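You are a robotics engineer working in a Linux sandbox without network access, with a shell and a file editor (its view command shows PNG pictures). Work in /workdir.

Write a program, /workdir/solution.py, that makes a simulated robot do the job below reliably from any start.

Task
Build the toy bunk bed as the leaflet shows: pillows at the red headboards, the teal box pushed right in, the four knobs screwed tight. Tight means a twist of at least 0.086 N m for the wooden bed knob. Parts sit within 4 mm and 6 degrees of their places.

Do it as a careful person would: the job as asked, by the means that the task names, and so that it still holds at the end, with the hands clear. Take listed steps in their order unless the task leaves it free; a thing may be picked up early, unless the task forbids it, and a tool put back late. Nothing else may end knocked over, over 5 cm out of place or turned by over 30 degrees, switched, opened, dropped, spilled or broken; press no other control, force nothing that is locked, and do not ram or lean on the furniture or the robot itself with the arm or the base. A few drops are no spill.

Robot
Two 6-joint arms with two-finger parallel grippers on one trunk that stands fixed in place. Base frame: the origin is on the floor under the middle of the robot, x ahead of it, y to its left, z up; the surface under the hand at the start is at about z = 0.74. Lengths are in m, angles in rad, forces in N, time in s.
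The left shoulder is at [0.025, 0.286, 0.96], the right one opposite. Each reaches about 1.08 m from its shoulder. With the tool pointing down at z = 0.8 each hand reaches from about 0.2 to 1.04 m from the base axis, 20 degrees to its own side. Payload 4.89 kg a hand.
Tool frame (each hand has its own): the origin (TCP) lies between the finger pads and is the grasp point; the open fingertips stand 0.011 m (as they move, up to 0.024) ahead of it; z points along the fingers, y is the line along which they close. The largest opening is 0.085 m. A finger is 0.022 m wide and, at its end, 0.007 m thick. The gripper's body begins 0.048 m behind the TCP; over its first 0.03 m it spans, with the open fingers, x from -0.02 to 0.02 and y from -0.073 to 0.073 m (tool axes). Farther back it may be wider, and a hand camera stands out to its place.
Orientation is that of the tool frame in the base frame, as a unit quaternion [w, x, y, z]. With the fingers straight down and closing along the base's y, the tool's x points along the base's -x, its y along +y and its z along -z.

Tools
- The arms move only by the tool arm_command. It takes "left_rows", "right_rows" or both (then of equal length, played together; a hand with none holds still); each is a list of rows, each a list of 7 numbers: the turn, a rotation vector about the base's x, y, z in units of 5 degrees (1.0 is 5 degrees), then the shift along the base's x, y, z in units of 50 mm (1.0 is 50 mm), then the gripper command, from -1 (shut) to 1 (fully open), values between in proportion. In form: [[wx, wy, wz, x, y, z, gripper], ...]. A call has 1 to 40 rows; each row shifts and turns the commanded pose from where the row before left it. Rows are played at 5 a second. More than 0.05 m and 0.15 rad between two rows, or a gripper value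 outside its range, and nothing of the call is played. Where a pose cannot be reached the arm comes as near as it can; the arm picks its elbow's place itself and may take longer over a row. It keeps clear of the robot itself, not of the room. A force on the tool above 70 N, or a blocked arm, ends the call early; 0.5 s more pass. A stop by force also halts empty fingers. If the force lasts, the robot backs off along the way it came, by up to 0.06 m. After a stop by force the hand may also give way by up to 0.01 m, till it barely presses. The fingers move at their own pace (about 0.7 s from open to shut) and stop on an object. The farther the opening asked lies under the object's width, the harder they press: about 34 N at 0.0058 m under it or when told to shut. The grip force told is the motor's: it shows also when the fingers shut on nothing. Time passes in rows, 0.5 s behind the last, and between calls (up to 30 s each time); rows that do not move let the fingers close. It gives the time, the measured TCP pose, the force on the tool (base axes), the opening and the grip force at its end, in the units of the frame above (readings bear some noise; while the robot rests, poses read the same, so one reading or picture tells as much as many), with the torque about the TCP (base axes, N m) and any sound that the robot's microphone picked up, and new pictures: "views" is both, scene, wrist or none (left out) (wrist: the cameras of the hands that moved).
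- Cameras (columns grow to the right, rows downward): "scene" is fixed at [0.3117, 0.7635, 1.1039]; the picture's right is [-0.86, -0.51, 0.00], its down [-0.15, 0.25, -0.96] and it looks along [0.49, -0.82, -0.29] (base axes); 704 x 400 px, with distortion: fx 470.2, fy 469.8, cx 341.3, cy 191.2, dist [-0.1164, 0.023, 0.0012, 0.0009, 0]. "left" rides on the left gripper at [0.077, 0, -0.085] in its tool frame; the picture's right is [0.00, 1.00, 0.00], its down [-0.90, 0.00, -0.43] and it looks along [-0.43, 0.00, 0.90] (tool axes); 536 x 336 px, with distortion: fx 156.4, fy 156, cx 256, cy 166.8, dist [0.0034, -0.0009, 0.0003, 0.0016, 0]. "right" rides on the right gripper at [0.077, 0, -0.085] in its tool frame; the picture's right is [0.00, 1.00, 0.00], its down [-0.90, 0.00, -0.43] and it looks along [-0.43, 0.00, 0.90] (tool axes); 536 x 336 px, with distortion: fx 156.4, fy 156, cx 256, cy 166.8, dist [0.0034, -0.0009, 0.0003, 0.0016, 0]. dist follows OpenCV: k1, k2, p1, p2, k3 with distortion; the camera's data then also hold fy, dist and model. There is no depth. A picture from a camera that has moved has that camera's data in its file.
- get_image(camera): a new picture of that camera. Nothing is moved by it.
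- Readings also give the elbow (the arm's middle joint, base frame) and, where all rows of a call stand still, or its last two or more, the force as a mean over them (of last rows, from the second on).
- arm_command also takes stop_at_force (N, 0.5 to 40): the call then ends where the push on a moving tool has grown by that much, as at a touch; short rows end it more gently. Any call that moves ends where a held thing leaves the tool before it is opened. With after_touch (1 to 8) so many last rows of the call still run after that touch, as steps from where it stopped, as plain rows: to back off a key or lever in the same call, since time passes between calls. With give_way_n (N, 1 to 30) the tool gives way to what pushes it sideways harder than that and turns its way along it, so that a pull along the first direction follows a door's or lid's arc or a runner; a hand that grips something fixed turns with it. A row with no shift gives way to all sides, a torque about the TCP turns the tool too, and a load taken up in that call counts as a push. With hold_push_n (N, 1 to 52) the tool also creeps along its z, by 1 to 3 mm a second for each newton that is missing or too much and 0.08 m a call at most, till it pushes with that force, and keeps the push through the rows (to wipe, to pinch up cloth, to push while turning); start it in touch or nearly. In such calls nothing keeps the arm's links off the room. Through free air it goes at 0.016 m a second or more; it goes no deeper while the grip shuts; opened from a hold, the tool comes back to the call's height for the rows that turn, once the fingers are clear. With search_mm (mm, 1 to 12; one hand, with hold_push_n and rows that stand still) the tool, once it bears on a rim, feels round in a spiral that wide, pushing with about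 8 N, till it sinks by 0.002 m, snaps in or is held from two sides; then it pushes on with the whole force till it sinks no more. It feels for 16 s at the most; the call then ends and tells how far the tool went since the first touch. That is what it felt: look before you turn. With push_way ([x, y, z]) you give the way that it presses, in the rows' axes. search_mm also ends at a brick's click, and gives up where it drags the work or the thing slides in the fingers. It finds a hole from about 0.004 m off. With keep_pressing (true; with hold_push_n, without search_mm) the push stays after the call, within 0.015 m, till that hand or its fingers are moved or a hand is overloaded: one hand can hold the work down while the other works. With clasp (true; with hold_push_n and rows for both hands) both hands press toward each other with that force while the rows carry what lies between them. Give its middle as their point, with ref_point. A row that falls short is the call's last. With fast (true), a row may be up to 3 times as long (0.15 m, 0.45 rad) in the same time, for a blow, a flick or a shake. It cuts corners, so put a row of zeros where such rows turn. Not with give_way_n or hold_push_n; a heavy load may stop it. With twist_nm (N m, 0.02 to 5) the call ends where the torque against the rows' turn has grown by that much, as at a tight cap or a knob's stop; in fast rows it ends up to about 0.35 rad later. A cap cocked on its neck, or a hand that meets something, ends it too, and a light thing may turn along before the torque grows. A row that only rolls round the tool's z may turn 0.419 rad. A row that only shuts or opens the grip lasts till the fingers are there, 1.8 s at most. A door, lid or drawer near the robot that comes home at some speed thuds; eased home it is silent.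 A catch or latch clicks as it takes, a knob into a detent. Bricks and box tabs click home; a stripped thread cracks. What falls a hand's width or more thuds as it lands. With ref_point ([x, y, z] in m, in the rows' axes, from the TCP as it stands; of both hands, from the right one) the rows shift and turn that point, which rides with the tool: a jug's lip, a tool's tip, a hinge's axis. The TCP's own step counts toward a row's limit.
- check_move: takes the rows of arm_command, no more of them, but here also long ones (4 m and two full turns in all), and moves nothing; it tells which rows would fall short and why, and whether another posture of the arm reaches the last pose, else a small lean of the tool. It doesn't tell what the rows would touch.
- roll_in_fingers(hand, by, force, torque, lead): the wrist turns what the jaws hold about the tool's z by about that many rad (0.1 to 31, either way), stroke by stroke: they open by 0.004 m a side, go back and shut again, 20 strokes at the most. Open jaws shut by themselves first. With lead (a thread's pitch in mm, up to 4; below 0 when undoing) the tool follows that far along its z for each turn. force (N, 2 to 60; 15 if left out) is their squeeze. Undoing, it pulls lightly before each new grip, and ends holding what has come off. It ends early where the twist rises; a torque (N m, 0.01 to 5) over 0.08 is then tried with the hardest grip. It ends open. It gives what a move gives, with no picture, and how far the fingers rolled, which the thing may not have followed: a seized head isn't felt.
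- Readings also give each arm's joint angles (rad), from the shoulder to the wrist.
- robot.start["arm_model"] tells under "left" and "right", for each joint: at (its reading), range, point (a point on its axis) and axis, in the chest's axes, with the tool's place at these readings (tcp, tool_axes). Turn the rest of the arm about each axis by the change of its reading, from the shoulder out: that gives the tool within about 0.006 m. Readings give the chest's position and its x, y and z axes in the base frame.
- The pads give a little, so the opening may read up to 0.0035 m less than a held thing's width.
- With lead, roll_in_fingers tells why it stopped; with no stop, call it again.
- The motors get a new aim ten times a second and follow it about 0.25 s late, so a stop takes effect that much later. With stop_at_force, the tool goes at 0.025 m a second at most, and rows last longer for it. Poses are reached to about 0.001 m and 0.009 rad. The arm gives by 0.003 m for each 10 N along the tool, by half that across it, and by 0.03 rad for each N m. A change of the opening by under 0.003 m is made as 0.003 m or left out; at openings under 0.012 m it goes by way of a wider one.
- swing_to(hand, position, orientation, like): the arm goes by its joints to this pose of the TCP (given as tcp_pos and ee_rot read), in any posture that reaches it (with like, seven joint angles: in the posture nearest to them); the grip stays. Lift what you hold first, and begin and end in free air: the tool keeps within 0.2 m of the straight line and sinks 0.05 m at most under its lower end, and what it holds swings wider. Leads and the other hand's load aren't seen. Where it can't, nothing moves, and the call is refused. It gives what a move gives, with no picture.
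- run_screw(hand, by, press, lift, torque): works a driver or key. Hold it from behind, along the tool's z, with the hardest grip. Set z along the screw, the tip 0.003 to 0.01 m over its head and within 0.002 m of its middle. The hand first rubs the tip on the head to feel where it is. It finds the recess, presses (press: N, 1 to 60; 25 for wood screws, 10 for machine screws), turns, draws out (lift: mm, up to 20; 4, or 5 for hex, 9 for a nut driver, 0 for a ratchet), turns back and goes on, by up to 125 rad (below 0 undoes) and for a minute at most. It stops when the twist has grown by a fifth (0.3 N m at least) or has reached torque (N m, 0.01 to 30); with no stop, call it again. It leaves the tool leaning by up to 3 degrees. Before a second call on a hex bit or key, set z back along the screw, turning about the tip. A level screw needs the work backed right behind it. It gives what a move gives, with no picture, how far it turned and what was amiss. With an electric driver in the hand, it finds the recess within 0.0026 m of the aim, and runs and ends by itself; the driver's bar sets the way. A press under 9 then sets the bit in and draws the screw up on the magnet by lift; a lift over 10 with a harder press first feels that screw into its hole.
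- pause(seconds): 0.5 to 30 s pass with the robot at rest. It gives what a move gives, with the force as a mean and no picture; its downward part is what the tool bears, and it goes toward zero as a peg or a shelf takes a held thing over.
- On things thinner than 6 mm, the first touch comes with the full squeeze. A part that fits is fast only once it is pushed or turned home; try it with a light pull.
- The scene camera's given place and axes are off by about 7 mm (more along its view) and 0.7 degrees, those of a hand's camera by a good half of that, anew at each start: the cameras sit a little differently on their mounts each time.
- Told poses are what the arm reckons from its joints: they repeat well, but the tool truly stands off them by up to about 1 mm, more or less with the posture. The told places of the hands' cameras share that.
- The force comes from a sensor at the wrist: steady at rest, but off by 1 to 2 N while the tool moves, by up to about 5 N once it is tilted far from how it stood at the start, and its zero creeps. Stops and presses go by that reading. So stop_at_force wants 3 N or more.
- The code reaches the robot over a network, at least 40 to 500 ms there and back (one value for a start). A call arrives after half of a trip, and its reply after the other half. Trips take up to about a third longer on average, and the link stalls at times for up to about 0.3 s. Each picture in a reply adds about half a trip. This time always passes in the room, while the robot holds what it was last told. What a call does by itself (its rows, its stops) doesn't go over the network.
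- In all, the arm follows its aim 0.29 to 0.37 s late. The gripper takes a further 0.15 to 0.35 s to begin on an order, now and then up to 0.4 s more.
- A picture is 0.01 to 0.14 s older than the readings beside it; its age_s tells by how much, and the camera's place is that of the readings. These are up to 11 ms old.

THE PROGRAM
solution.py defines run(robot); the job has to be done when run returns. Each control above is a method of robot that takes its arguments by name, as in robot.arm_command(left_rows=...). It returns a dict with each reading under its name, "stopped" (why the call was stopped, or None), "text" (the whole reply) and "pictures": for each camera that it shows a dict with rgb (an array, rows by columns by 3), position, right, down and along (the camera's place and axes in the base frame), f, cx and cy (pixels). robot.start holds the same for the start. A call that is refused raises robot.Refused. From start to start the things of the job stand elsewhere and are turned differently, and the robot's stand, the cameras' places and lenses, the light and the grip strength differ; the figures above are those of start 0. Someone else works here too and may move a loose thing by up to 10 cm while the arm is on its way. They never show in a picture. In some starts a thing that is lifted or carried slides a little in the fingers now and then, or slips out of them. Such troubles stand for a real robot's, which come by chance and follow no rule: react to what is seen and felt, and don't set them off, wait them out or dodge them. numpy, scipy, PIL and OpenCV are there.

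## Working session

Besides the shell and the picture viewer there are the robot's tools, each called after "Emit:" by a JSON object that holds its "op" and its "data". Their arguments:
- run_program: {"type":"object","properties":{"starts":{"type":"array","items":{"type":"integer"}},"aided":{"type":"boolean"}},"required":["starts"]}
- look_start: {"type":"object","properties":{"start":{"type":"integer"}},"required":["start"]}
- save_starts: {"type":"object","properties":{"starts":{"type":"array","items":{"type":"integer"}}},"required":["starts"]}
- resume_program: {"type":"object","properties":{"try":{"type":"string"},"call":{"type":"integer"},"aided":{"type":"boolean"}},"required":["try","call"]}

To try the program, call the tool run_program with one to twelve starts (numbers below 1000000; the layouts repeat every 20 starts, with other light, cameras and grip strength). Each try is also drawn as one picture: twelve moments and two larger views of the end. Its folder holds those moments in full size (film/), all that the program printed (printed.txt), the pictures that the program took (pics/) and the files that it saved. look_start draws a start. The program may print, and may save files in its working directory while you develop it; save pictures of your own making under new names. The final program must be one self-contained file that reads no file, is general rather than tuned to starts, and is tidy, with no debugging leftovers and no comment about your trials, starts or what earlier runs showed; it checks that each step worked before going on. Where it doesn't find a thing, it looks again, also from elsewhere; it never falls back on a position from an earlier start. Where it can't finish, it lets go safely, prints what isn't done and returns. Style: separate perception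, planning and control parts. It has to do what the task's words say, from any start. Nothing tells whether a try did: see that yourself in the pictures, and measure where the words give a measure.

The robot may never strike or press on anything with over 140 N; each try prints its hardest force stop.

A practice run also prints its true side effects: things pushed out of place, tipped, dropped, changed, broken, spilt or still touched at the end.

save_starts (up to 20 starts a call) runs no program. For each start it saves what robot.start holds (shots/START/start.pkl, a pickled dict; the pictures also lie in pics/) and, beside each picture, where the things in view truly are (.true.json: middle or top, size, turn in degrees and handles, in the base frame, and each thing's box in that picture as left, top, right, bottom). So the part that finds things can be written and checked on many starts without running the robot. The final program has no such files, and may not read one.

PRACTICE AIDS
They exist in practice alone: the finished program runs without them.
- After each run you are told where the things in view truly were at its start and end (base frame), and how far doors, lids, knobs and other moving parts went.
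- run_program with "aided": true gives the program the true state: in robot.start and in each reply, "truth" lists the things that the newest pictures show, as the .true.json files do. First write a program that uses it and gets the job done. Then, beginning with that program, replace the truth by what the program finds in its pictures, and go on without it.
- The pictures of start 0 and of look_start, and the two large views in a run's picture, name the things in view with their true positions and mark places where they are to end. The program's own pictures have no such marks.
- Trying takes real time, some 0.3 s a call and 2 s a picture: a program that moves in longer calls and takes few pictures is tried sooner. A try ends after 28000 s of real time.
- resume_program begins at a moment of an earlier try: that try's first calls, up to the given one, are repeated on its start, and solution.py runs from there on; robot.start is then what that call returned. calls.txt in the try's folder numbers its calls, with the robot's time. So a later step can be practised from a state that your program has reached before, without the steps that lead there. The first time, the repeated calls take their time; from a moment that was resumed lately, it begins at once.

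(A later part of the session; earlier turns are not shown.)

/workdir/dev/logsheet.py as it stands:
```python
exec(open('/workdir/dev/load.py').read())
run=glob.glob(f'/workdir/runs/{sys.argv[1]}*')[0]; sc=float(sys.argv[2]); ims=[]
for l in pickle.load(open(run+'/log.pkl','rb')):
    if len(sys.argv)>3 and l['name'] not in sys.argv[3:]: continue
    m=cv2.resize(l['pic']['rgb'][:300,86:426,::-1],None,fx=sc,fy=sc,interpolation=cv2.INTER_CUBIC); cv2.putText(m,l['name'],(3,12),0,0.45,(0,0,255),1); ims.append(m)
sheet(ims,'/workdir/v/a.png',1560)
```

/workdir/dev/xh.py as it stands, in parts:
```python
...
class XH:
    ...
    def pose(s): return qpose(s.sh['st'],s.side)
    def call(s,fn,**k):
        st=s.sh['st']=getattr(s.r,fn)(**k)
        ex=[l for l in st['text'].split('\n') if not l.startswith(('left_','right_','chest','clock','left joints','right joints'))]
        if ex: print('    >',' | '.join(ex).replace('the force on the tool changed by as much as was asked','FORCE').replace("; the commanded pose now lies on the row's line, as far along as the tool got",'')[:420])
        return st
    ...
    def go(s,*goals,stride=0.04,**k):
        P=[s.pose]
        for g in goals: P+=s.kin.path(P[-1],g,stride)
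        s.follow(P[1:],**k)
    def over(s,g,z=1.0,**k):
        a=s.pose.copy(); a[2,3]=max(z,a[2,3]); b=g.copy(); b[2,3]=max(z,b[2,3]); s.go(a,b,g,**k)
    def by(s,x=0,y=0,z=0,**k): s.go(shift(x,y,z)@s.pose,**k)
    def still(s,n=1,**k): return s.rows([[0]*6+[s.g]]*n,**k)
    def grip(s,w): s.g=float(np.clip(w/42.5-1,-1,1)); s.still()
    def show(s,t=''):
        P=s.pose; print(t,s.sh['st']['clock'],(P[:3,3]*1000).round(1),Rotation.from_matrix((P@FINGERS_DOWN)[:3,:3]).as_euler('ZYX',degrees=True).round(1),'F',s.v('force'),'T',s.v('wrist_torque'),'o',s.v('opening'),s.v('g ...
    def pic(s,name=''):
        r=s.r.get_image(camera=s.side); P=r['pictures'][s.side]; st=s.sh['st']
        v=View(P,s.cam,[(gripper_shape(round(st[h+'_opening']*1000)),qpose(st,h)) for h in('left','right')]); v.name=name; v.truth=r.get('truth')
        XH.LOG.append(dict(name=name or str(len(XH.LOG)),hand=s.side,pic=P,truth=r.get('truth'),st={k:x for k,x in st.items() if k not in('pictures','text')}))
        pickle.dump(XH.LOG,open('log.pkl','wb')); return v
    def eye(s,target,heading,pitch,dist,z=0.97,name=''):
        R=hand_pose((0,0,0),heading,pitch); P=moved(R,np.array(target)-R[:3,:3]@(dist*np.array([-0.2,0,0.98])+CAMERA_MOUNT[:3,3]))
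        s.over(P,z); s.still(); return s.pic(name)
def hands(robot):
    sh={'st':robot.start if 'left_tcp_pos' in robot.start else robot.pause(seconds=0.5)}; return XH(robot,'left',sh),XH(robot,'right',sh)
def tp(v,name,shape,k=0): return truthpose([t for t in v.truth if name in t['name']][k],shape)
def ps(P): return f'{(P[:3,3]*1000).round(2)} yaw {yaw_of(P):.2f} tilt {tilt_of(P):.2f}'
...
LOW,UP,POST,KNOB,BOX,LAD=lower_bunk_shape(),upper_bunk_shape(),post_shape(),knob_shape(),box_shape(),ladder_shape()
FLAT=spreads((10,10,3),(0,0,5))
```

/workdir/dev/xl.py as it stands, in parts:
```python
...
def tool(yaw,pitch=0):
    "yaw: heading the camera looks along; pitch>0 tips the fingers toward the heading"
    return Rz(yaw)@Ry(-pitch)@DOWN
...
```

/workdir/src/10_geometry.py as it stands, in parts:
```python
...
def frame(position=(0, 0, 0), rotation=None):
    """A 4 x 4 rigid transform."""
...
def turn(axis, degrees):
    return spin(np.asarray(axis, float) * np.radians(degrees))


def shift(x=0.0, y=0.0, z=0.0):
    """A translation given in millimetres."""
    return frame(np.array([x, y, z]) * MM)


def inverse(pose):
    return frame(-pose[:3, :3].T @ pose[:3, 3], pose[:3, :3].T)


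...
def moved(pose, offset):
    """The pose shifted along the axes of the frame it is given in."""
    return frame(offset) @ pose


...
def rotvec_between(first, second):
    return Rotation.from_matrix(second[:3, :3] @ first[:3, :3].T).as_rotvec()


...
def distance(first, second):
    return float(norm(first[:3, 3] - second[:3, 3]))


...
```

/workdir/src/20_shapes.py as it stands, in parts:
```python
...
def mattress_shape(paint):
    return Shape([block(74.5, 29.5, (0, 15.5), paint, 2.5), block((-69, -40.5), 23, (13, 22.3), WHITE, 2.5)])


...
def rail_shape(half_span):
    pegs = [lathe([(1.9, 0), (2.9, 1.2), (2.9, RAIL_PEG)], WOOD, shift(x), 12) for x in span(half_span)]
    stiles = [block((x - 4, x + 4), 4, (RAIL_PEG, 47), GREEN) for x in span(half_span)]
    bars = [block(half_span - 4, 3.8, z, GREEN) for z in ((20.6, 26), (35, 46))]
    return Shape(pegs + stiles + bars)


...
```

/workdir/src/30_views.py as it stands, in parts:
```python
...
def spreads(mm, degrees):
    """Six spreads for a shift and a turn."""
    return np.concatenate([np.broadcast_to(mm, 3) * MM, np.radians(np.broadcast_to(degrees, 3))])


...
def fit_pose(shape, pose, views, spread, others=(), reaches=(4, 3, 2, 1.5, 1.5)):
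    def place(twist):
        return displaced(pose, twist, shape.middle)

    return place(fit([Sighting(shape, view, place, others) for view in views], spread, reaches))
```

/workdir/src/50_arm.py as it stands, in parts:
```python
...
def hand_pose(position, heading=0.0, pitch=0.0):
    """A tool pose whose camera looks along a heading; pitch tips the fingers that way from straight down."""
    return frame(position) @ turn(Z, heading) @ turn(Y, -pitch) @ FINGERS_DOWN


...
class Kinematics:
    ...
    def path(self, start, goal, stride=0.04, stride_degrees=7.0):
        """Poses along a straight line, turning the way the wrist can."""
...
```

```bash
cd /workdir && tail -39 runs/016_start9/calls.txt | sed -n 20,26p; cat > solution.py <<'E'
exec(open('/workdir/dev/xh.py').read())
def run(robot):
    L,R=hands(robot)
    L.cam.correction,R.cam.correction=pickle.load(open('/workdir/dev/cam9.pkl','rb'))
    P=frame((0.4773,0.1290,0.7394))@turn(Z,-90.8); M=mattress_shape(YELLOW)
    U=P@shift(z=128.3)
    tr=lambda v,*n:[(t['centre'],t['yaw'],t['tilt']) for t in v.truth if any(k in t['name'] for k in n)]
    R.grip(30); R.by(z=60); R.over(hand_pose((0.55,-0.15,1.0),0),1.0)
    L.by(y=60); L.grip(78)
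    v=L.eye((0.63,0.354,0.76),0,0,0.18,1.0); Q=fit_pose(M,tp(v,'yellow',M),[v],FLAT); G=hand_pose((0,0,0.028),0)
    L.go(shift(z=50)@Q@G,Q@G,stride=0.03); L.grip(55); L.show('shut'); L.over(U@shift(z=60)@G,1.0); L.still(); v=L.pic('mheld')
    U=fit_pose(UP,U,[v],FLAT,[(M,v.tool@inverse(G))]); print('up',ps(U))
    S=U@shift(z=12.3); L.go(shift(z=12)@S@G,stride=0.02); print('expected',(S@G)[:3,3]*1000); L.by(z=-16,stop_at_force=4,stride=0.004); L.show('down'); L.grip(68); L.by(z=70); v=L.pic('mdown'); print(tr(v,'yellow','upper'))
    L.over(hand_pose((0.47,0.40,0.97),-90,45),1.0)
    oth=[(M,S),(KNOB,U@shift(-86,-34,17.3))]
    for name,shape,G,slot,depth in(('long',rail_shape(56),hand_pose((0,0,0.057),90),shift(0,37,6.3),11),('short',rail_shape(30),hand_pose((0,0,0.057),90),shift(-30,-37,6.3),11),('ladder',LAD,hand_pose((0,0,0.171),90),shift(46,-51,3.3),16)):
        R.grip(24)
        v=R.eye({'long':(0.695,-0.092,0.79),'short':(0.642,-0.062,0.79),'ladder':(0.692,-0.221,0.89)}[name],0,0,0.19,1.02,name); Q=fit_pose(shape,tp(v,name,shape),[v],spreads((4,4,0.5),(1,1,4))); print(name,ps(Q))
        R.go(shift(z=40)@Q@G,Q@G,stride=0.02); R.grip(0); R.show('shut'); R.by(z=30,stride=0.01); R.show('up')
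        base=P if name=='ladder' else U
        R.over(base@slot@shift(z=depth+14)@G,1.11 if name=='ladder' else 1.01,stride=0.03); R.still(); v=R.pic(name+'held'); v2=L.pic(name+'heldL')
        Q=fit_pose(shape,v.tool@inverse(G),[v],spreads((1.5,1.5,0.5),2)); print('in hand',ps(G@inverse(v.tool)@Q)); G=inverse(Q)@v.tool
        if name=='ladder': base=P=fit_pose(LOW,P,[v],FLAT,oth+[(UP,U),(shape,Q)]+[(POST,P@shift(*h,26.3)) for h in POST_HOLES])
        else: base=U=fit_pose(UP,U,[v],FLAT,oth+[(shape,Q)])
        print('base',ps(base),tr(v,name,'upper','lower'))
        S=base@slot; R.go(S@shift(z=depth+4)@G,stride=0.01); R.show('above'); print('expected',(S@G)[:3,3]*1000)
        for f in(4,8,12):
            R.go(moved(R.pose,Z*((S@G)[2,3]-0.004-R.pose[2,3])),stop_at_force=f,stride=0.003); R.show('down')
            if R.pose[2,3]<(S@G)[2,3]+0.002: break
        else:
            R.still(3,hold_push_n=10,search_mm=3,push_way=[0,0,-1]); R.show('searched')
        R.grip(16); R.by(z=50); v=R.pic(name+'done'); print(tr(v,name,'upper','lower')); oth.append((shape,S))
    R.by(z=60)
E
```

```text
306 622.3 s arm_command
307 622.6 s get_image
308 623.9 s arm_command
309 625.2 s arm_command
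310 625.4 s get_image
311 626.8 s arm_command
312 628.1 s arm_command
```

Emit:
{"op": "resume_program", "data": {"try": "016_start9", "call": 310, "aided": true}}

```text
start 9: the program ran to its end; ended at 754 s after 69 calls; force stops 0; side effects: none; picture: runs/017_start9/film.png
truly, at the start (base frame, m): lower toy bunk middle [0.611, 0.094, 0.779], turned -173.0 degrees; upper toy bunk middle [0.731, 0.356, 0.765], turned -88.0 degrees; blue toy mattress middle [0.515, 0.303, 0.76], turned 63.0 degrees; yellow toy mattress middle [0.63, 0.353, 0.76], turned -88.0 degrees; toy bed post middle [0.771, -0.047, 0.81], turned -96.0 degrees; toy bed post middle [0.767, -0.095, 0.81], turned -96.0 degrees; toy bed post middle [0.762, -0.142, 0.81], turned -96.0 degrees; toy bed post middle [0.757, -0.19, 0.81], turned -96.0 degrees; long guard rail middle [0.695, -0.092, 0.775], turned -96.0 degrees; short guard rail middle [0.642, -0.062, 0.775], turned -96.0 degrees; toy ladder middle [0.692, -0.221, 0.83], turned -96.0 degrees; toy bed box middle [0.599, -0.198, 0.773], turned -96.0 degrees; wooden bed knob middle [0.528, -0.03, 0.782], turned -96.0 degrees; wooden bed knob middle [0.522, -0.09, 0.782], turned -96.0 degrees; wooden bed knob middle [0.516, -0.15, 0.782], turned -96.0 degrees; wooden bed knob middle [0.51, -0.209, 0.782], turned -96.0 degrees
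truly, at the end (base frame, m): lower toy bunk middle [0.467, 0.13, 0.779], turned -91.0 degrees; upper toy bunk middle [0.476, 0.129, 0.885], turned -92.0 degrees; blue toy mattress middle [0.476, 0.13, 0.79], turned -91.0 degrees; yellow toy mattress middle [0.476, 0.131, 0.893], turned -92.0 degrees; toy bed post middle [0.512, 0.215, 0.831], turned -91.0 degrees; toy bed post middle [0.508, 0.043, 0.831], turned -91.0 degrees; toy bed post middle [0.444, 0.216, 0.831], turned -94.0 degrees; toy bed post middle [0.44, 0.045, 0.831], turned 89.0 degrees; long guard rail middle [0.694, -0.093, 0.775], turned -96.0 degrees; short guard rail middle [0.642, -0.063, 0.775], turned -96.0 degrees; toy ladder middle [0.692, -0.221, 0.83], turned -96.0 degrees; toy bed box middle [0.466, 0.168, 0.75], turned -91.0 degrees; wooden bed knob middle [0.444, 0.216, 0.905], turned -117.0 degrees; wooden bed knob middle [0.522, -0.09, 0.782], turned -96.0 degrees; wooden bed knob middle [0.516, -0.15, 0.782], turned -96.0 degrees; wooden bed knob middle [0.51, -0.209, 0.782], turned -96.0 degrees
truly, parts that move: coffee mill crank turns from 0 (shut) to 360 (open) degrees: -0 at the start, -0 to -0 on the way, -0 at the end
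the measured one
up 687.0 [694.2 -92.3 835.4] [-5.3  0.   0.1] F [0.9, 0.1, 0.6] T [-0.03, 0.13, 0.01] o 0.0 13.0
in hand [ 0.01 -0.46 -0.05] yaw -0.33 tilt 0.49
base [475.78 129.76 867.62] yaw -91.47 tilt 0.00 [([0.467, 0.13, 0.779], -91.0, 0), ([0.476, 0.129, 0.884], -92.0, 0), ([0.694, -0.093, 0.775], -96.0, 0)]
above 694.4 [513.8 129.5 945.8] [-0.9  0.8 -0.5] F [0.7, 0.3, 0.9] T [-0.04, 0.1, 0.0] o 0.0 26.9
expected [513.69  128.975 930.968]
down 696.6 [513.8 129.6 926.9] [-0.9  0.8 -0.5] F [0.8, 0.5, 0.9] T [-0.08, 0.11, 0.02] o 0.0 28.1
[([0.467, 0.13, 0.779], -91.0, 0), ([0.476, 0.129, 0.884], -92.0, 0), ([0.694, -0.093, 0.775], -96.0, 0)]
short [642.28 -61.72 751.45] yaw -95.79 tilt 0.11
shut 710.6 [643.5 -60.3 821.1] [-6.1 -0.3  0.2] F [-3.1, -0.9, 28.2] T [-0.05, 0.24, -0.01] o 0.0 24.1
    > stopped in row 4 (right hand): the held thing left the tool; the commanded pose is now the measured one
up 712.1 [642.6 -61.5 836.7] [-6.1 -0.   0. ] F [0.7, 0.1, 0.4] T [-0.02, 0.1, -0.02] o 0.0 27.3
in hand [ 0.35  0.92 -0.01] yaw 0.44 tilt 0.92
base [476.19 129.82 867.77] yaw -91.60 tilt 0.00 [([0.467, 0.13, 0.779], -91.0, 0), ([0.476, 0.129, 0.884], -92.0, 0), ([0.642, -0.062, 0.775], -96.0, 0)]
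above 719.7 [439.7 162.2 946.4] [-1.8  0.4 -0.7] F [1.0, 0.4, 0.9] T [-0.05, 0.13, 0.0] o 0.0 27.9
expected [439.854 161.774 931.078]
down 722.0 [439.6 162.1 926.4] [-1.8  0.4 -0.7] F [0.8, 0.3, 1.0] T [-0.04, 0.11, 0.0] o 0.0 26.7
[([0.467, 0.13, 0.779], -91.0, 0), ([0.476, 0.129, 0.884], -92.0, 0), ([0.642, -0.062, 0.775], -96.0, 0)]
ladder [ 691.15 -220.37  746.93] yaw -96.26 tilt 0.16
shut 735.7 [ 693.7 -217.8  929.3] [-6.2 -0.5  0.5] F [1.1, 5.3, 25.2] T [0.14, 0.25, -0.01] o 0.0181 25.3
    > stopped in row 1 (right hand): the held thing left the tool; the commanded pose is now the measured one
up 737.0 [ 693.1 -218.5  930.3] [-6.3 -0.4  0.7] F [0.8, 0.6, 1.1] T [-0.08, 0.13, -0.01] o 0.0 24.0
in hand [4.15 1.21 0.06] yaw -0.94 tilt 1.73
base [475.91 130.14 738.95] yaw -90.88 tilt 0.00 [([0.467, 0.13, 0.779], -91.0, 0), ([0.476, 0.129, 0.884], -92.0, 0), ([0.692, -0.221, 0.83], -96.0, 0)]
above 746.1 [425.5  84.2 933.3] [0.2 0.6 1.4] F [0.9, 0.3, 1.1] T [-0.06, 0.12, 0.01] o 0.0 23.8
expected [425.128  84.38  913.243]
    > stopped in row 9 (right hand): FORCE
down 749.0 [425.4  84.3 909.7] [0.2 0.6 1.4] F [0.8, 0.1, 1.1] T [-0.02, 0.1, 0.01] o 0.0 24.8
[([0.467, 0.13, 0.779], -91.0, 0), ([0.476, 0.129, 0.885], -92.0, 0), ([0.692, -0.221, 0.83], -96.0, 0)]
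```

```bash
cd /workdir && head -8 runs/017_start9/printed.txt | cut -c1-200; awk '$1>=310 && $1<=332' runs/017_start9/calls.txt | tr '\n' ';'; python3 - <<'E'
s=open('solution.py').read()
a=s.index("    R.grip(30); R.by(z=60)"); b=s.index("    oth=[(M,S)")
s=s[:a]+"    S=U@shift(z=12.3)\n"+s[b:]
s=s.replace("hand_pose((0,0,0.057),90)","hand_pose((0,0,0.057),180)").replace("hand_pose((0,0,0.171),90)","hand_pose((0,0,0.171),180)").replace("R.go(shift(z=40)@Q@G,Q@G,stride=0.02)","R.over(shift(z=50)@Q@G,1.0); R.go(Q@G,stride=0.01)")
open('solution.py','w').write(s)
E
```

```text
shut 653.6 [631.2 354.9 774.7] [-89.2  -0.1   0.1] F [-0.5, 0.4, 0.6] T [-0.04, -0.07, 0.0] o 0.0593 15.4
up [476.29 130.76 867.1 ] yaw -92.13 tilt 0.00
expected [476.288 130.76  907.396]
    > stopped in row 5 (left hand): FORCE
down 662.3 [476.9 131.2 907.3] [-92.2  -0.1   0.1] F [-0.6, 0.0, 1.5] T [-0.02, -0.03, 0.0] o 0.0593 16.3
[([0.476, 0.129, 0.884], -92.0, 0), ([0.476, 0.13, 0.892], -92.0, 0)]
long [694.36 -91.98 751.47] yaw -95.77 tilt 0.16
shut 685.6 [695.3 -92.4 821.4] [-5.3 -0.3  0.2] F [-3.1, -1.9, 28.2] T [-0.1, 0.25, 0.01] o 0.0 2.9
310 625.4 s get_image;311 627.0 s arm_command;312 628.3 s arm_command;313 632.7 s arm_command;314 633.9 s arm_command;315 635.7 s arm_command;316 644.5 s arm_command;317 646.8 s arm_command;318 647.8 s arm_command;319 648.0 s get_image;320 652.0 s arm_command;321 653.6 s arm_command;322 657.7 s arm_command;323 658.7 s arm_command;324 658.9 s get_image;325 660.3 s arm_command;326 662.3 s arm_command;327 663.7 s arm_command;328 665.0 s arm_command;329 665.2 s get_image;330 671.9 s arm_command;331 673.6 s arm_command;332 676.4 s arm_command;
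```

Emit:
{"op": "resume_program", "data": {"try": "017_start9", "call": 330, "aided": true}}

```text
start 9: the program ran to its end; ended at 787 s after 57 calls; force stops 0; side effects: none; picture: runs/018_start9/film.png
truly, at the start (base frame, m): lower toy bunk middle [0.611, 0.094, 0.779], turned -173.0 degrees; upper toy bunk middle [0.731, 0.356, 0.765], turned -88.0 degrees; blue toy mattress middle [0.515, 0.303, 0.76], turned 63.0 degrees; yellow toy mattress middle [0.63, 0.353, 0.76], turned -88.0 degrees; toy bed post middle [0.771, -0.047, 0.81], turned -96.0 degrees; toy bed post middle [0.767, -0.095, 0.81], turned -96.0 degrees; toy bed post middle [0.762, -0.142, 0.81], turned -96.0 degrees; toy bed post middle [0.757, -0.19, 0.81], turned -96.0 degrees; long guard rail middle [0.695, -0.092, 0.775], turned -96.0 degrees; short guard rail middle [0.642, -0.062, 0.775], turned -96.0 degrees; toy ladder middle [0.692, -0.221, 0.83], turned -96.0 degrees; toy bed box middle [0.599, -0.198, 0.773], turned -96.0 degrees; wooden bed knob middle [0.528, -0.03, 0.782], turned -96.0 degrees; wooden bed knob middle [0.522, -0.09, 0.782], turned -96.0 degrees; wooden bed knob middle [0.516, -0.15, 0.782], turned -96.0 degrees; wooden bed knob middle [0.51, -0.209, 0.782], turned -96.0 degrees
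truly, at the end (base frame, m): lower toy bunk middle [0.467, 0.13, 0.779], turned -92.0 degrees; upper toy bunk middle [0.477, 0.13, 0.884], turned -92.0 degrees; blue toy mattress middle [0.476, 0.131, 0.79], turned -92.0 degrees; yellow toy mattress middle [0.477, 0.131, 0.892], turned -91.0 degrees; toy bed post middle [0.512, 0.215, 0.831], turned -92.0 degrees; toy bed post middle [0.508, 0.043, 0.831], turned -92.0 degrees; toy bed post middle [0.444, 0.217, 0.831], turned -94.0 degrees; toy bed post middle [0.44, 0.045, 0.831], turned 88.0 degrees; long guard rail middle [0.513, 0.129, 0.899], turned -92.0 degrees; short guard rail middle [0.44, 0.161, 0.898], turned -92.0 degrees; toy ladder middle [0.424, 0.085, 0.827], turned -91.0 degrees; toy bed box middle [0.466, 0.169, 0.75], turned -92.0 degrees; wooden bed knob middle [0.444, 0.217, 0.905], turned -117.0 degrees; wooden bed knob middle [0.522, -0.09, 0.782], turned -96.0 degrees; plain toy board middle [0.643, 0.355, 0.744], turned -89.0 degrees; drilled toy board middle [0.64, -0.132, 0.751], turned -96.0 degrees
truly, parts that move: nutcracker lever turns from 0 (shut) to 87 (open) degrees: -0 at the start, -0 to -0 on the way, -0 at the end; coffee mill crank turns from 0 (shut) to 360 (open) degrees: -0 at the start, -0 to -0 on the way, -0 at the end
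> stopped in row 5 (right hand): FORCE
down 698.3 [512.7 129.2 938.2] [88.4  0.5 -3.7] F [-0.7, -0.3, 1.1] T [-0.01, 0.12, 0.06] o 0.008 33.9
down 699.9 [512.3 129.7 931.7] [88.3  0.8 -3.8] F [-0.6, -0.3, 10.0] T [-0.29, 0.19, 0.02] o 0.008 34.1
[([0.467, 0.13, 0.779], -92.0, 0), ([0.477, 0.13, 0.884], -92.0, 0), ([0.514, 0.129, 0.899], -92.0, 0)]
short [642.02 -62.01 751.46] yaw -95.68 tilt 0.08
shut 719.9 [642.2 -61.9 808.9] [84.2  0.3 -0.5] F [0.7, -0.2, 1.2] T [0.02, 0.08, 0.01] o 0.008 33.8
up 721.5 [641.7 -62.4 838.6] [84.2  0.3 -0.5] F [0.6, 0.3, 0.3] T [-0.04, 0.08, -0.02] o 0.008 33.7
in hand [-0.23  0.17 -0.08] yaw 0.44 tilt 0.18
base [476.59 130.42 867.39] yaw -91.45 tilt 0.00 [([0.467, 0.13, 0.779], -92.0, 0), ([0.477, 0.13, 0.884], -92.0, 0), ([0.439, 0.162, 0.923], -91.0, 1)]
above 729.2 [439.9 160.5 945.4] [88.4 -0.2  0.1] F [0.9, 0.4, 0.7] T [-0.07, 0.13, 0.01] o 0.008 33.9
expected [440.329 161.025 930.772]
    > stopped in row 7 (right hand): FORCE
down 731.4 [440.6 160.5 932.2] [88.4 -0.2  0.1] F [1.0, 0.1, 0.9] T [0.02, 0.1, 0.0] o 0.008 33.8
[([0.467, 0.13, 0.779], -92.0, 0), ([0.477, 0.13, 0.884], -92.0, 0), ([0.44, 0.161, 0.898], -92.0, 0)]
ladder [ 691.62 -220.81  746.93] yaw -95.86 tilt 0.10
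shut 748.3 [ 691.3 -220.2  918.5] [84.2  0.   0. ] F [0.9, 0.3, 1.0] T [-0.04, 0.15, 0.0] o 0.0068 33.5
up 750.0 [ 691.5 -220.9  948.1] [84.2 -0.2  0. ] F [0.8, 0.5, 0.2] T [-0.07, 0.13, -0.01] o 0.0068 34.0
in hand [-0.33  0.8  -0.13] yaw 0.41 tilt 0.78
base [475.82 131.14 737.96] yaw -91.34 tilt 0.00 [([0.467, 0.13, 0.779], -92.0, 0), ([0.477, 0.13, 0.884], -92.0, 0), ([0.426, 0.084, 0.855], -91.0, 1)]
above 759.1 [424.4  87.9 932.6] [88.4  0.7  0.6] F [0.6, 0.4, 0.7] T [-0.07, 0.08, -0.02] o 0.0068 33.3
expected [424.157  88.04  912.379]
    > stopped in row 9 (right hand): FORCE
down 761.6 [424.5  87.7 915.7] [88.4  0.7  0.6] F [1.2, 0.3, 1.3] T [-0.02, 0.08, 0.0] o 0.0068 33.3
    > stopped in row 3 (right hand): FORCE
down 763.0 [424.6  87.7 915.7] [88.4  0.7  0.6] F [1.1, 0.2, 1.3] T [-0.01, 0.04, 0.0] o 0.0068 33.7
    > stopped in row 3 (right hand): FORCE
down 764.6 [425.   87.8 915.7] [88.5  0.7  0.6] F [0.7, 0.3, 1.1] T [-0.07, 0.1, 0.0] o 0.0068 33.8
    > the right tool went since the first touch: [0.0002, -0.0016, -0.0014]
searched 782.0 [424.8  85.9 914. ] [89.4  0.4  0.6] F [0.9, 1.5, 8.9] T [0.14, 0.09, -0.08] o 0.0068 33.3
[([0.467, 0.13, 0.779], -92.0, 0), ([0.477, 0.13, 0.884], -92.0, 0), ([0.424, 0.085, 0.827], -91.0, 0)]
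```

```bash
cd /workdir && head -12 runs/018_start9/printed.txt | cut -c1-220; python3 dev/logsheet.py 018 1.4
```

```text
long [694.11 -91.75 751.46] yaw -95.76 tilt 0.11
shut 685.8 [693.8 -92.2 809. ] [84.4  0.3 -0.2] F [0.4, 0.3, 1.3] T [-0.05, 0.06, 0.0] o 0.008 33.9
up 687.5 [693.8 -92.2 839. ] [84.4  0.3 -0.2] F [0.4, 0.2, 0.4] T [-0.02, 0.05, -0.01] o 0.008 34.0
in hand [ 0.48 -2.83  0.02] yaw 0.08 tilt 3.47
base [475.95 129.7  867.73] yaw -91.66 tilt 0.00 [([0.467, 0.13, 0.779], -91.0, 0), ([0.476, 0.129, 0.884], -92.0, 0), ([0.514, 0.129, 0.923], -91.0, 1)]
above 694.9 [512.3 129.3 946.3] [88.3  0.5 -3.8] F [0.6, 0.2, 0.7] T [-0.02, 0.1, 0.0] o 0.008 34.0
expected [512.363 129.529 931.076]
    > stopped in row 4 (right hand): FORCE
down 696.5 [511.9 129.2 942.1] [88.3  0.5 -3.7] F [0.7, 0.1, 1.5] T [-0.02, 0.15, 0.02] o 0.008 33.8
    > stopped in row 5 (right hand): FORCE
down 698.3 [512.7 129.2 938.2] [88.4  0.5 -3.7] F [-0.7, -0.3, 1.1] T [-0.01, 0.12, 0.06] o 0.008 33.9
down 699.9 [512.3 129.7 931.7] [88.3  0.8 -3.8] F [-0.6, -0.3, 10.0] T [-0.29, 0.19, 0.02] o 0.008 34.1
```

View /workdir/runs/018_start9/film.png

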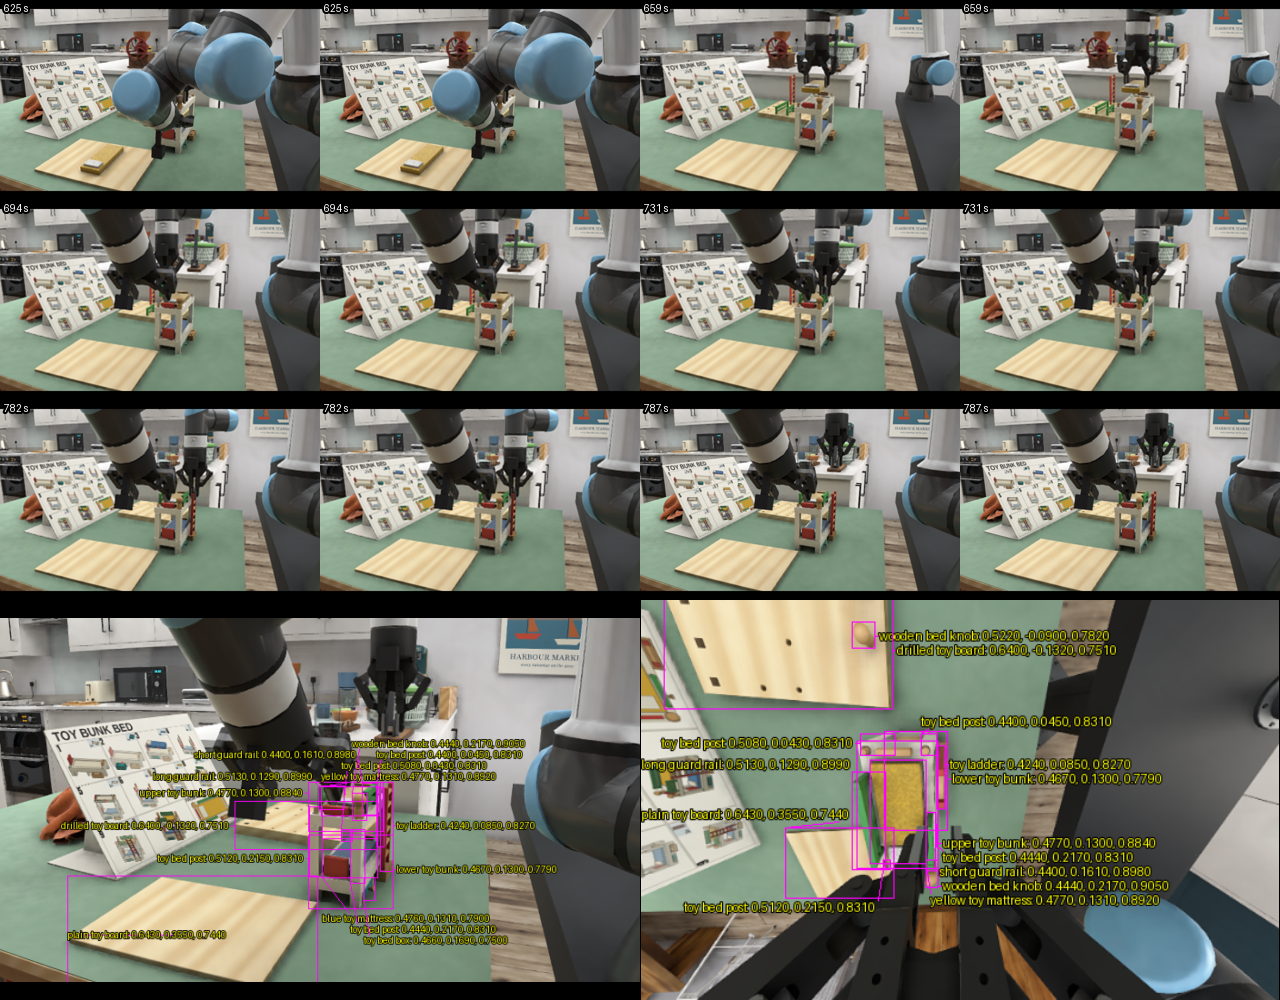

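View /workdir/v/a.png

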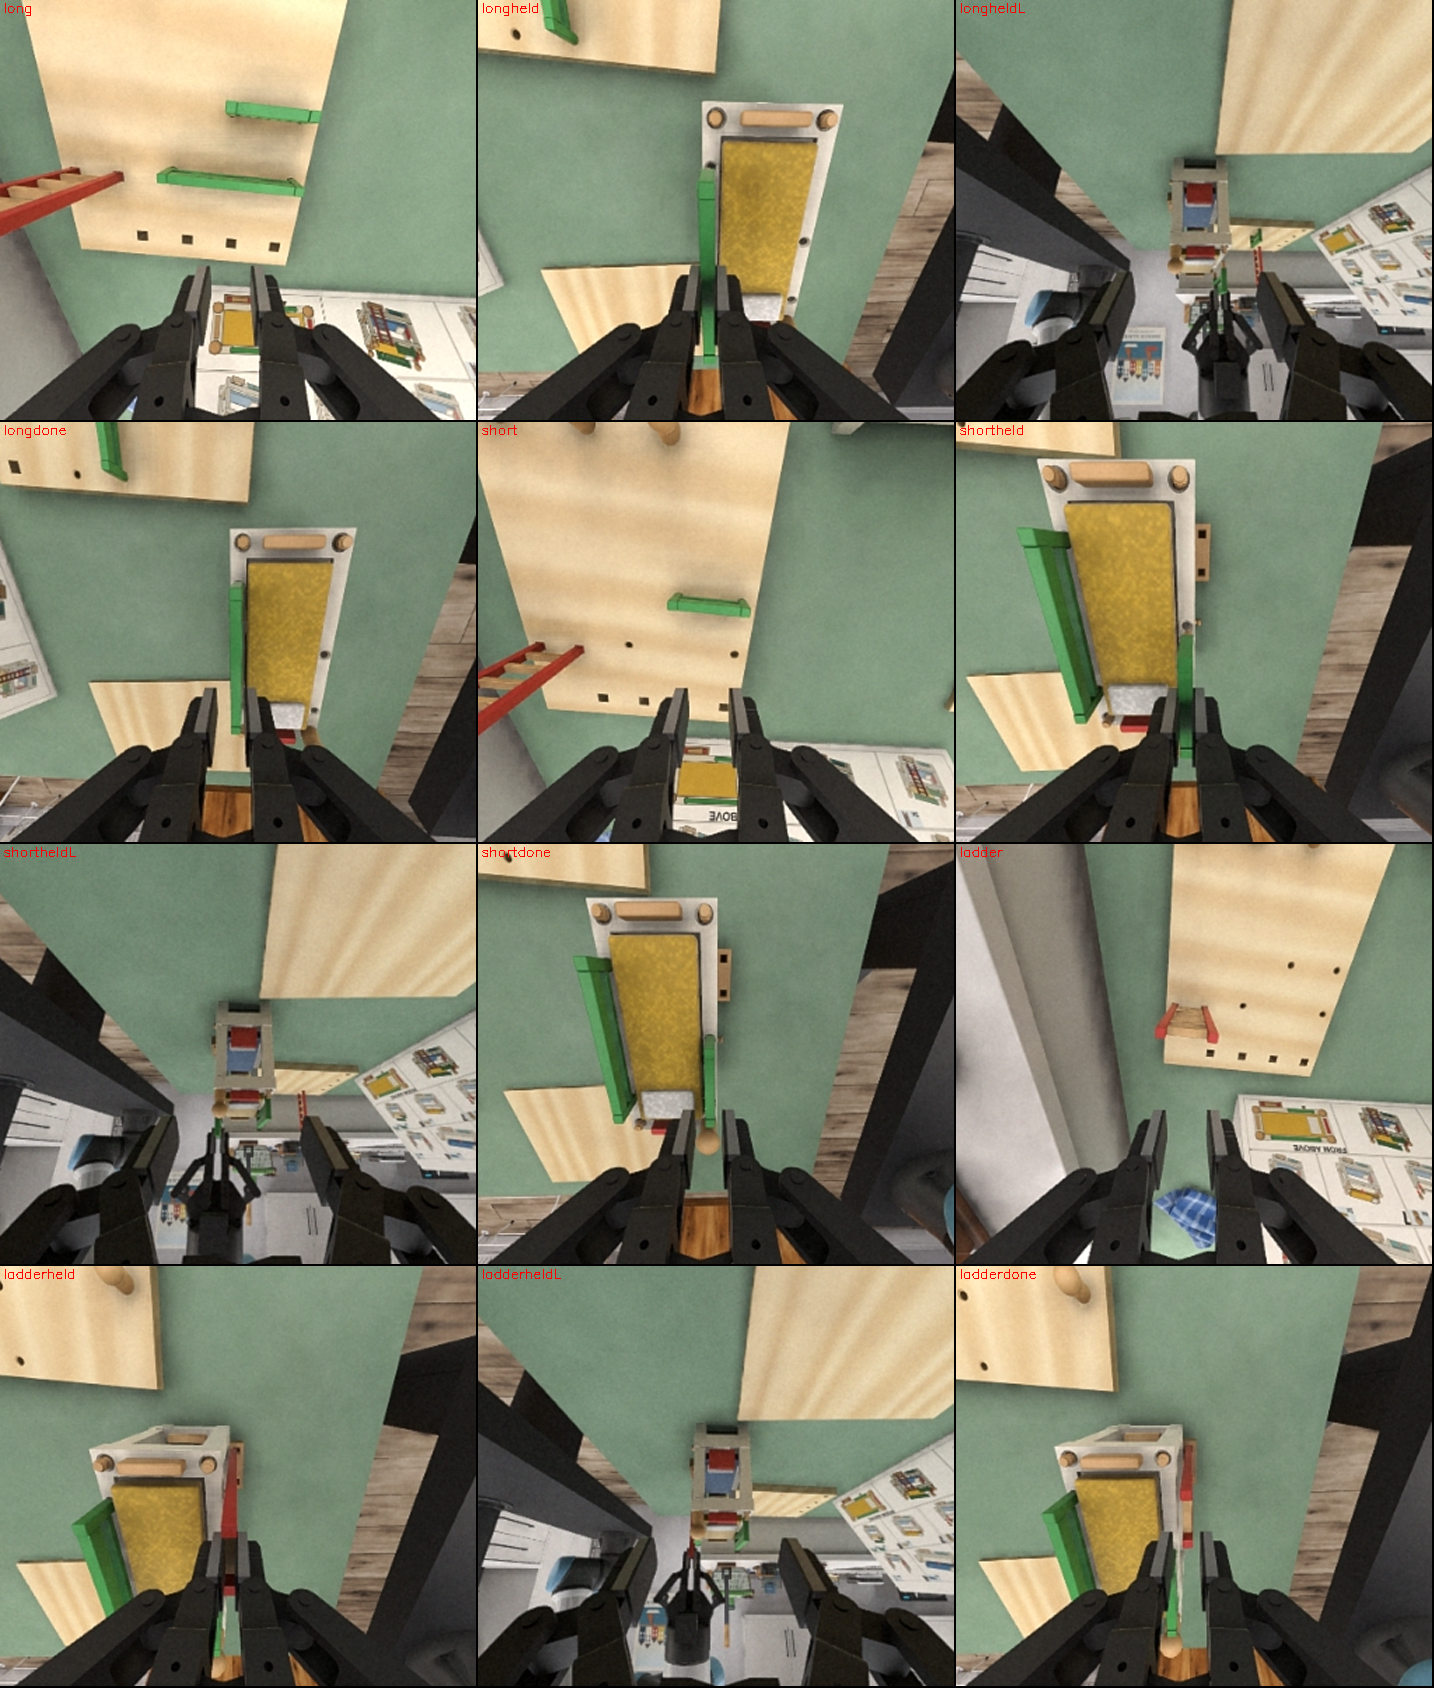

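```bash
cd /workdir; df -h . | tail -1; du -sh runs; ls runs/018_start9/pics | head -5; ls runs/018_start9/pics | wc -l; cat > solution.py <<'E'
exec(open('/workdir/dev/xh.py').read())
def run(robot):
    t0=time.time()
    L,R=hands(robot)
    def both(a,b):
        P=[[h.pose]+h.kin.path(h.pose,g,0.045,8) for h,g in((L,a),(R,b))]
        n=max(map(len,P)); P=[p+[p[-1]]*(n-len(p)+1) for p in P]
        rows=[[[*map(float,np.degrees(rotvec_between(a,b))/5),*map(float,(b-a)[:3,3]/0.05),1.0] for a,b in zip(p,p[1:])] for p in P]
        for i in range(0,n,40): L.call('arm_command',left_rows=rows[0][i:i+40],right_rows=rows[1][i:i+40])
        for h,g in((L,a),(R,b)):
            if distance(h.pose,g)>0.004: print('short',h.side,distance(h.pose,g))
            h.pic()
    L.pic(); R.pic()
    both(hand_pose((0.5,0.22,1.08),0,12),hand_pose((0.5,-0.15,1.08),0,12))
    b=[t for t in robot.start['truth'] if 'lower' in t['name']][0]['centre']; bx=min(b[0],0.76)
    for x,dy,z,hd,p in((bx-0.10,0.2,1.02,0,15),(bx,0.2,1.02,-90,0),(bx+0.06,0.2,1.04,0,-18),(bx,0.18,1.02,90,-8),(0.40,0.17,1.02,0,-5)):
        both(*[hand_pose((x,b[1]+s*dy,z),s*hd,p) for s in(1,-1)])
    print('real',t0%10000,time.time()%10000)
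E
```

```text
/dev/vda        252G  1.7G   80G   3% /
277M	runs
397_right.json
397_right.png
404_right.json
404_right.png
405_left.json
24
```

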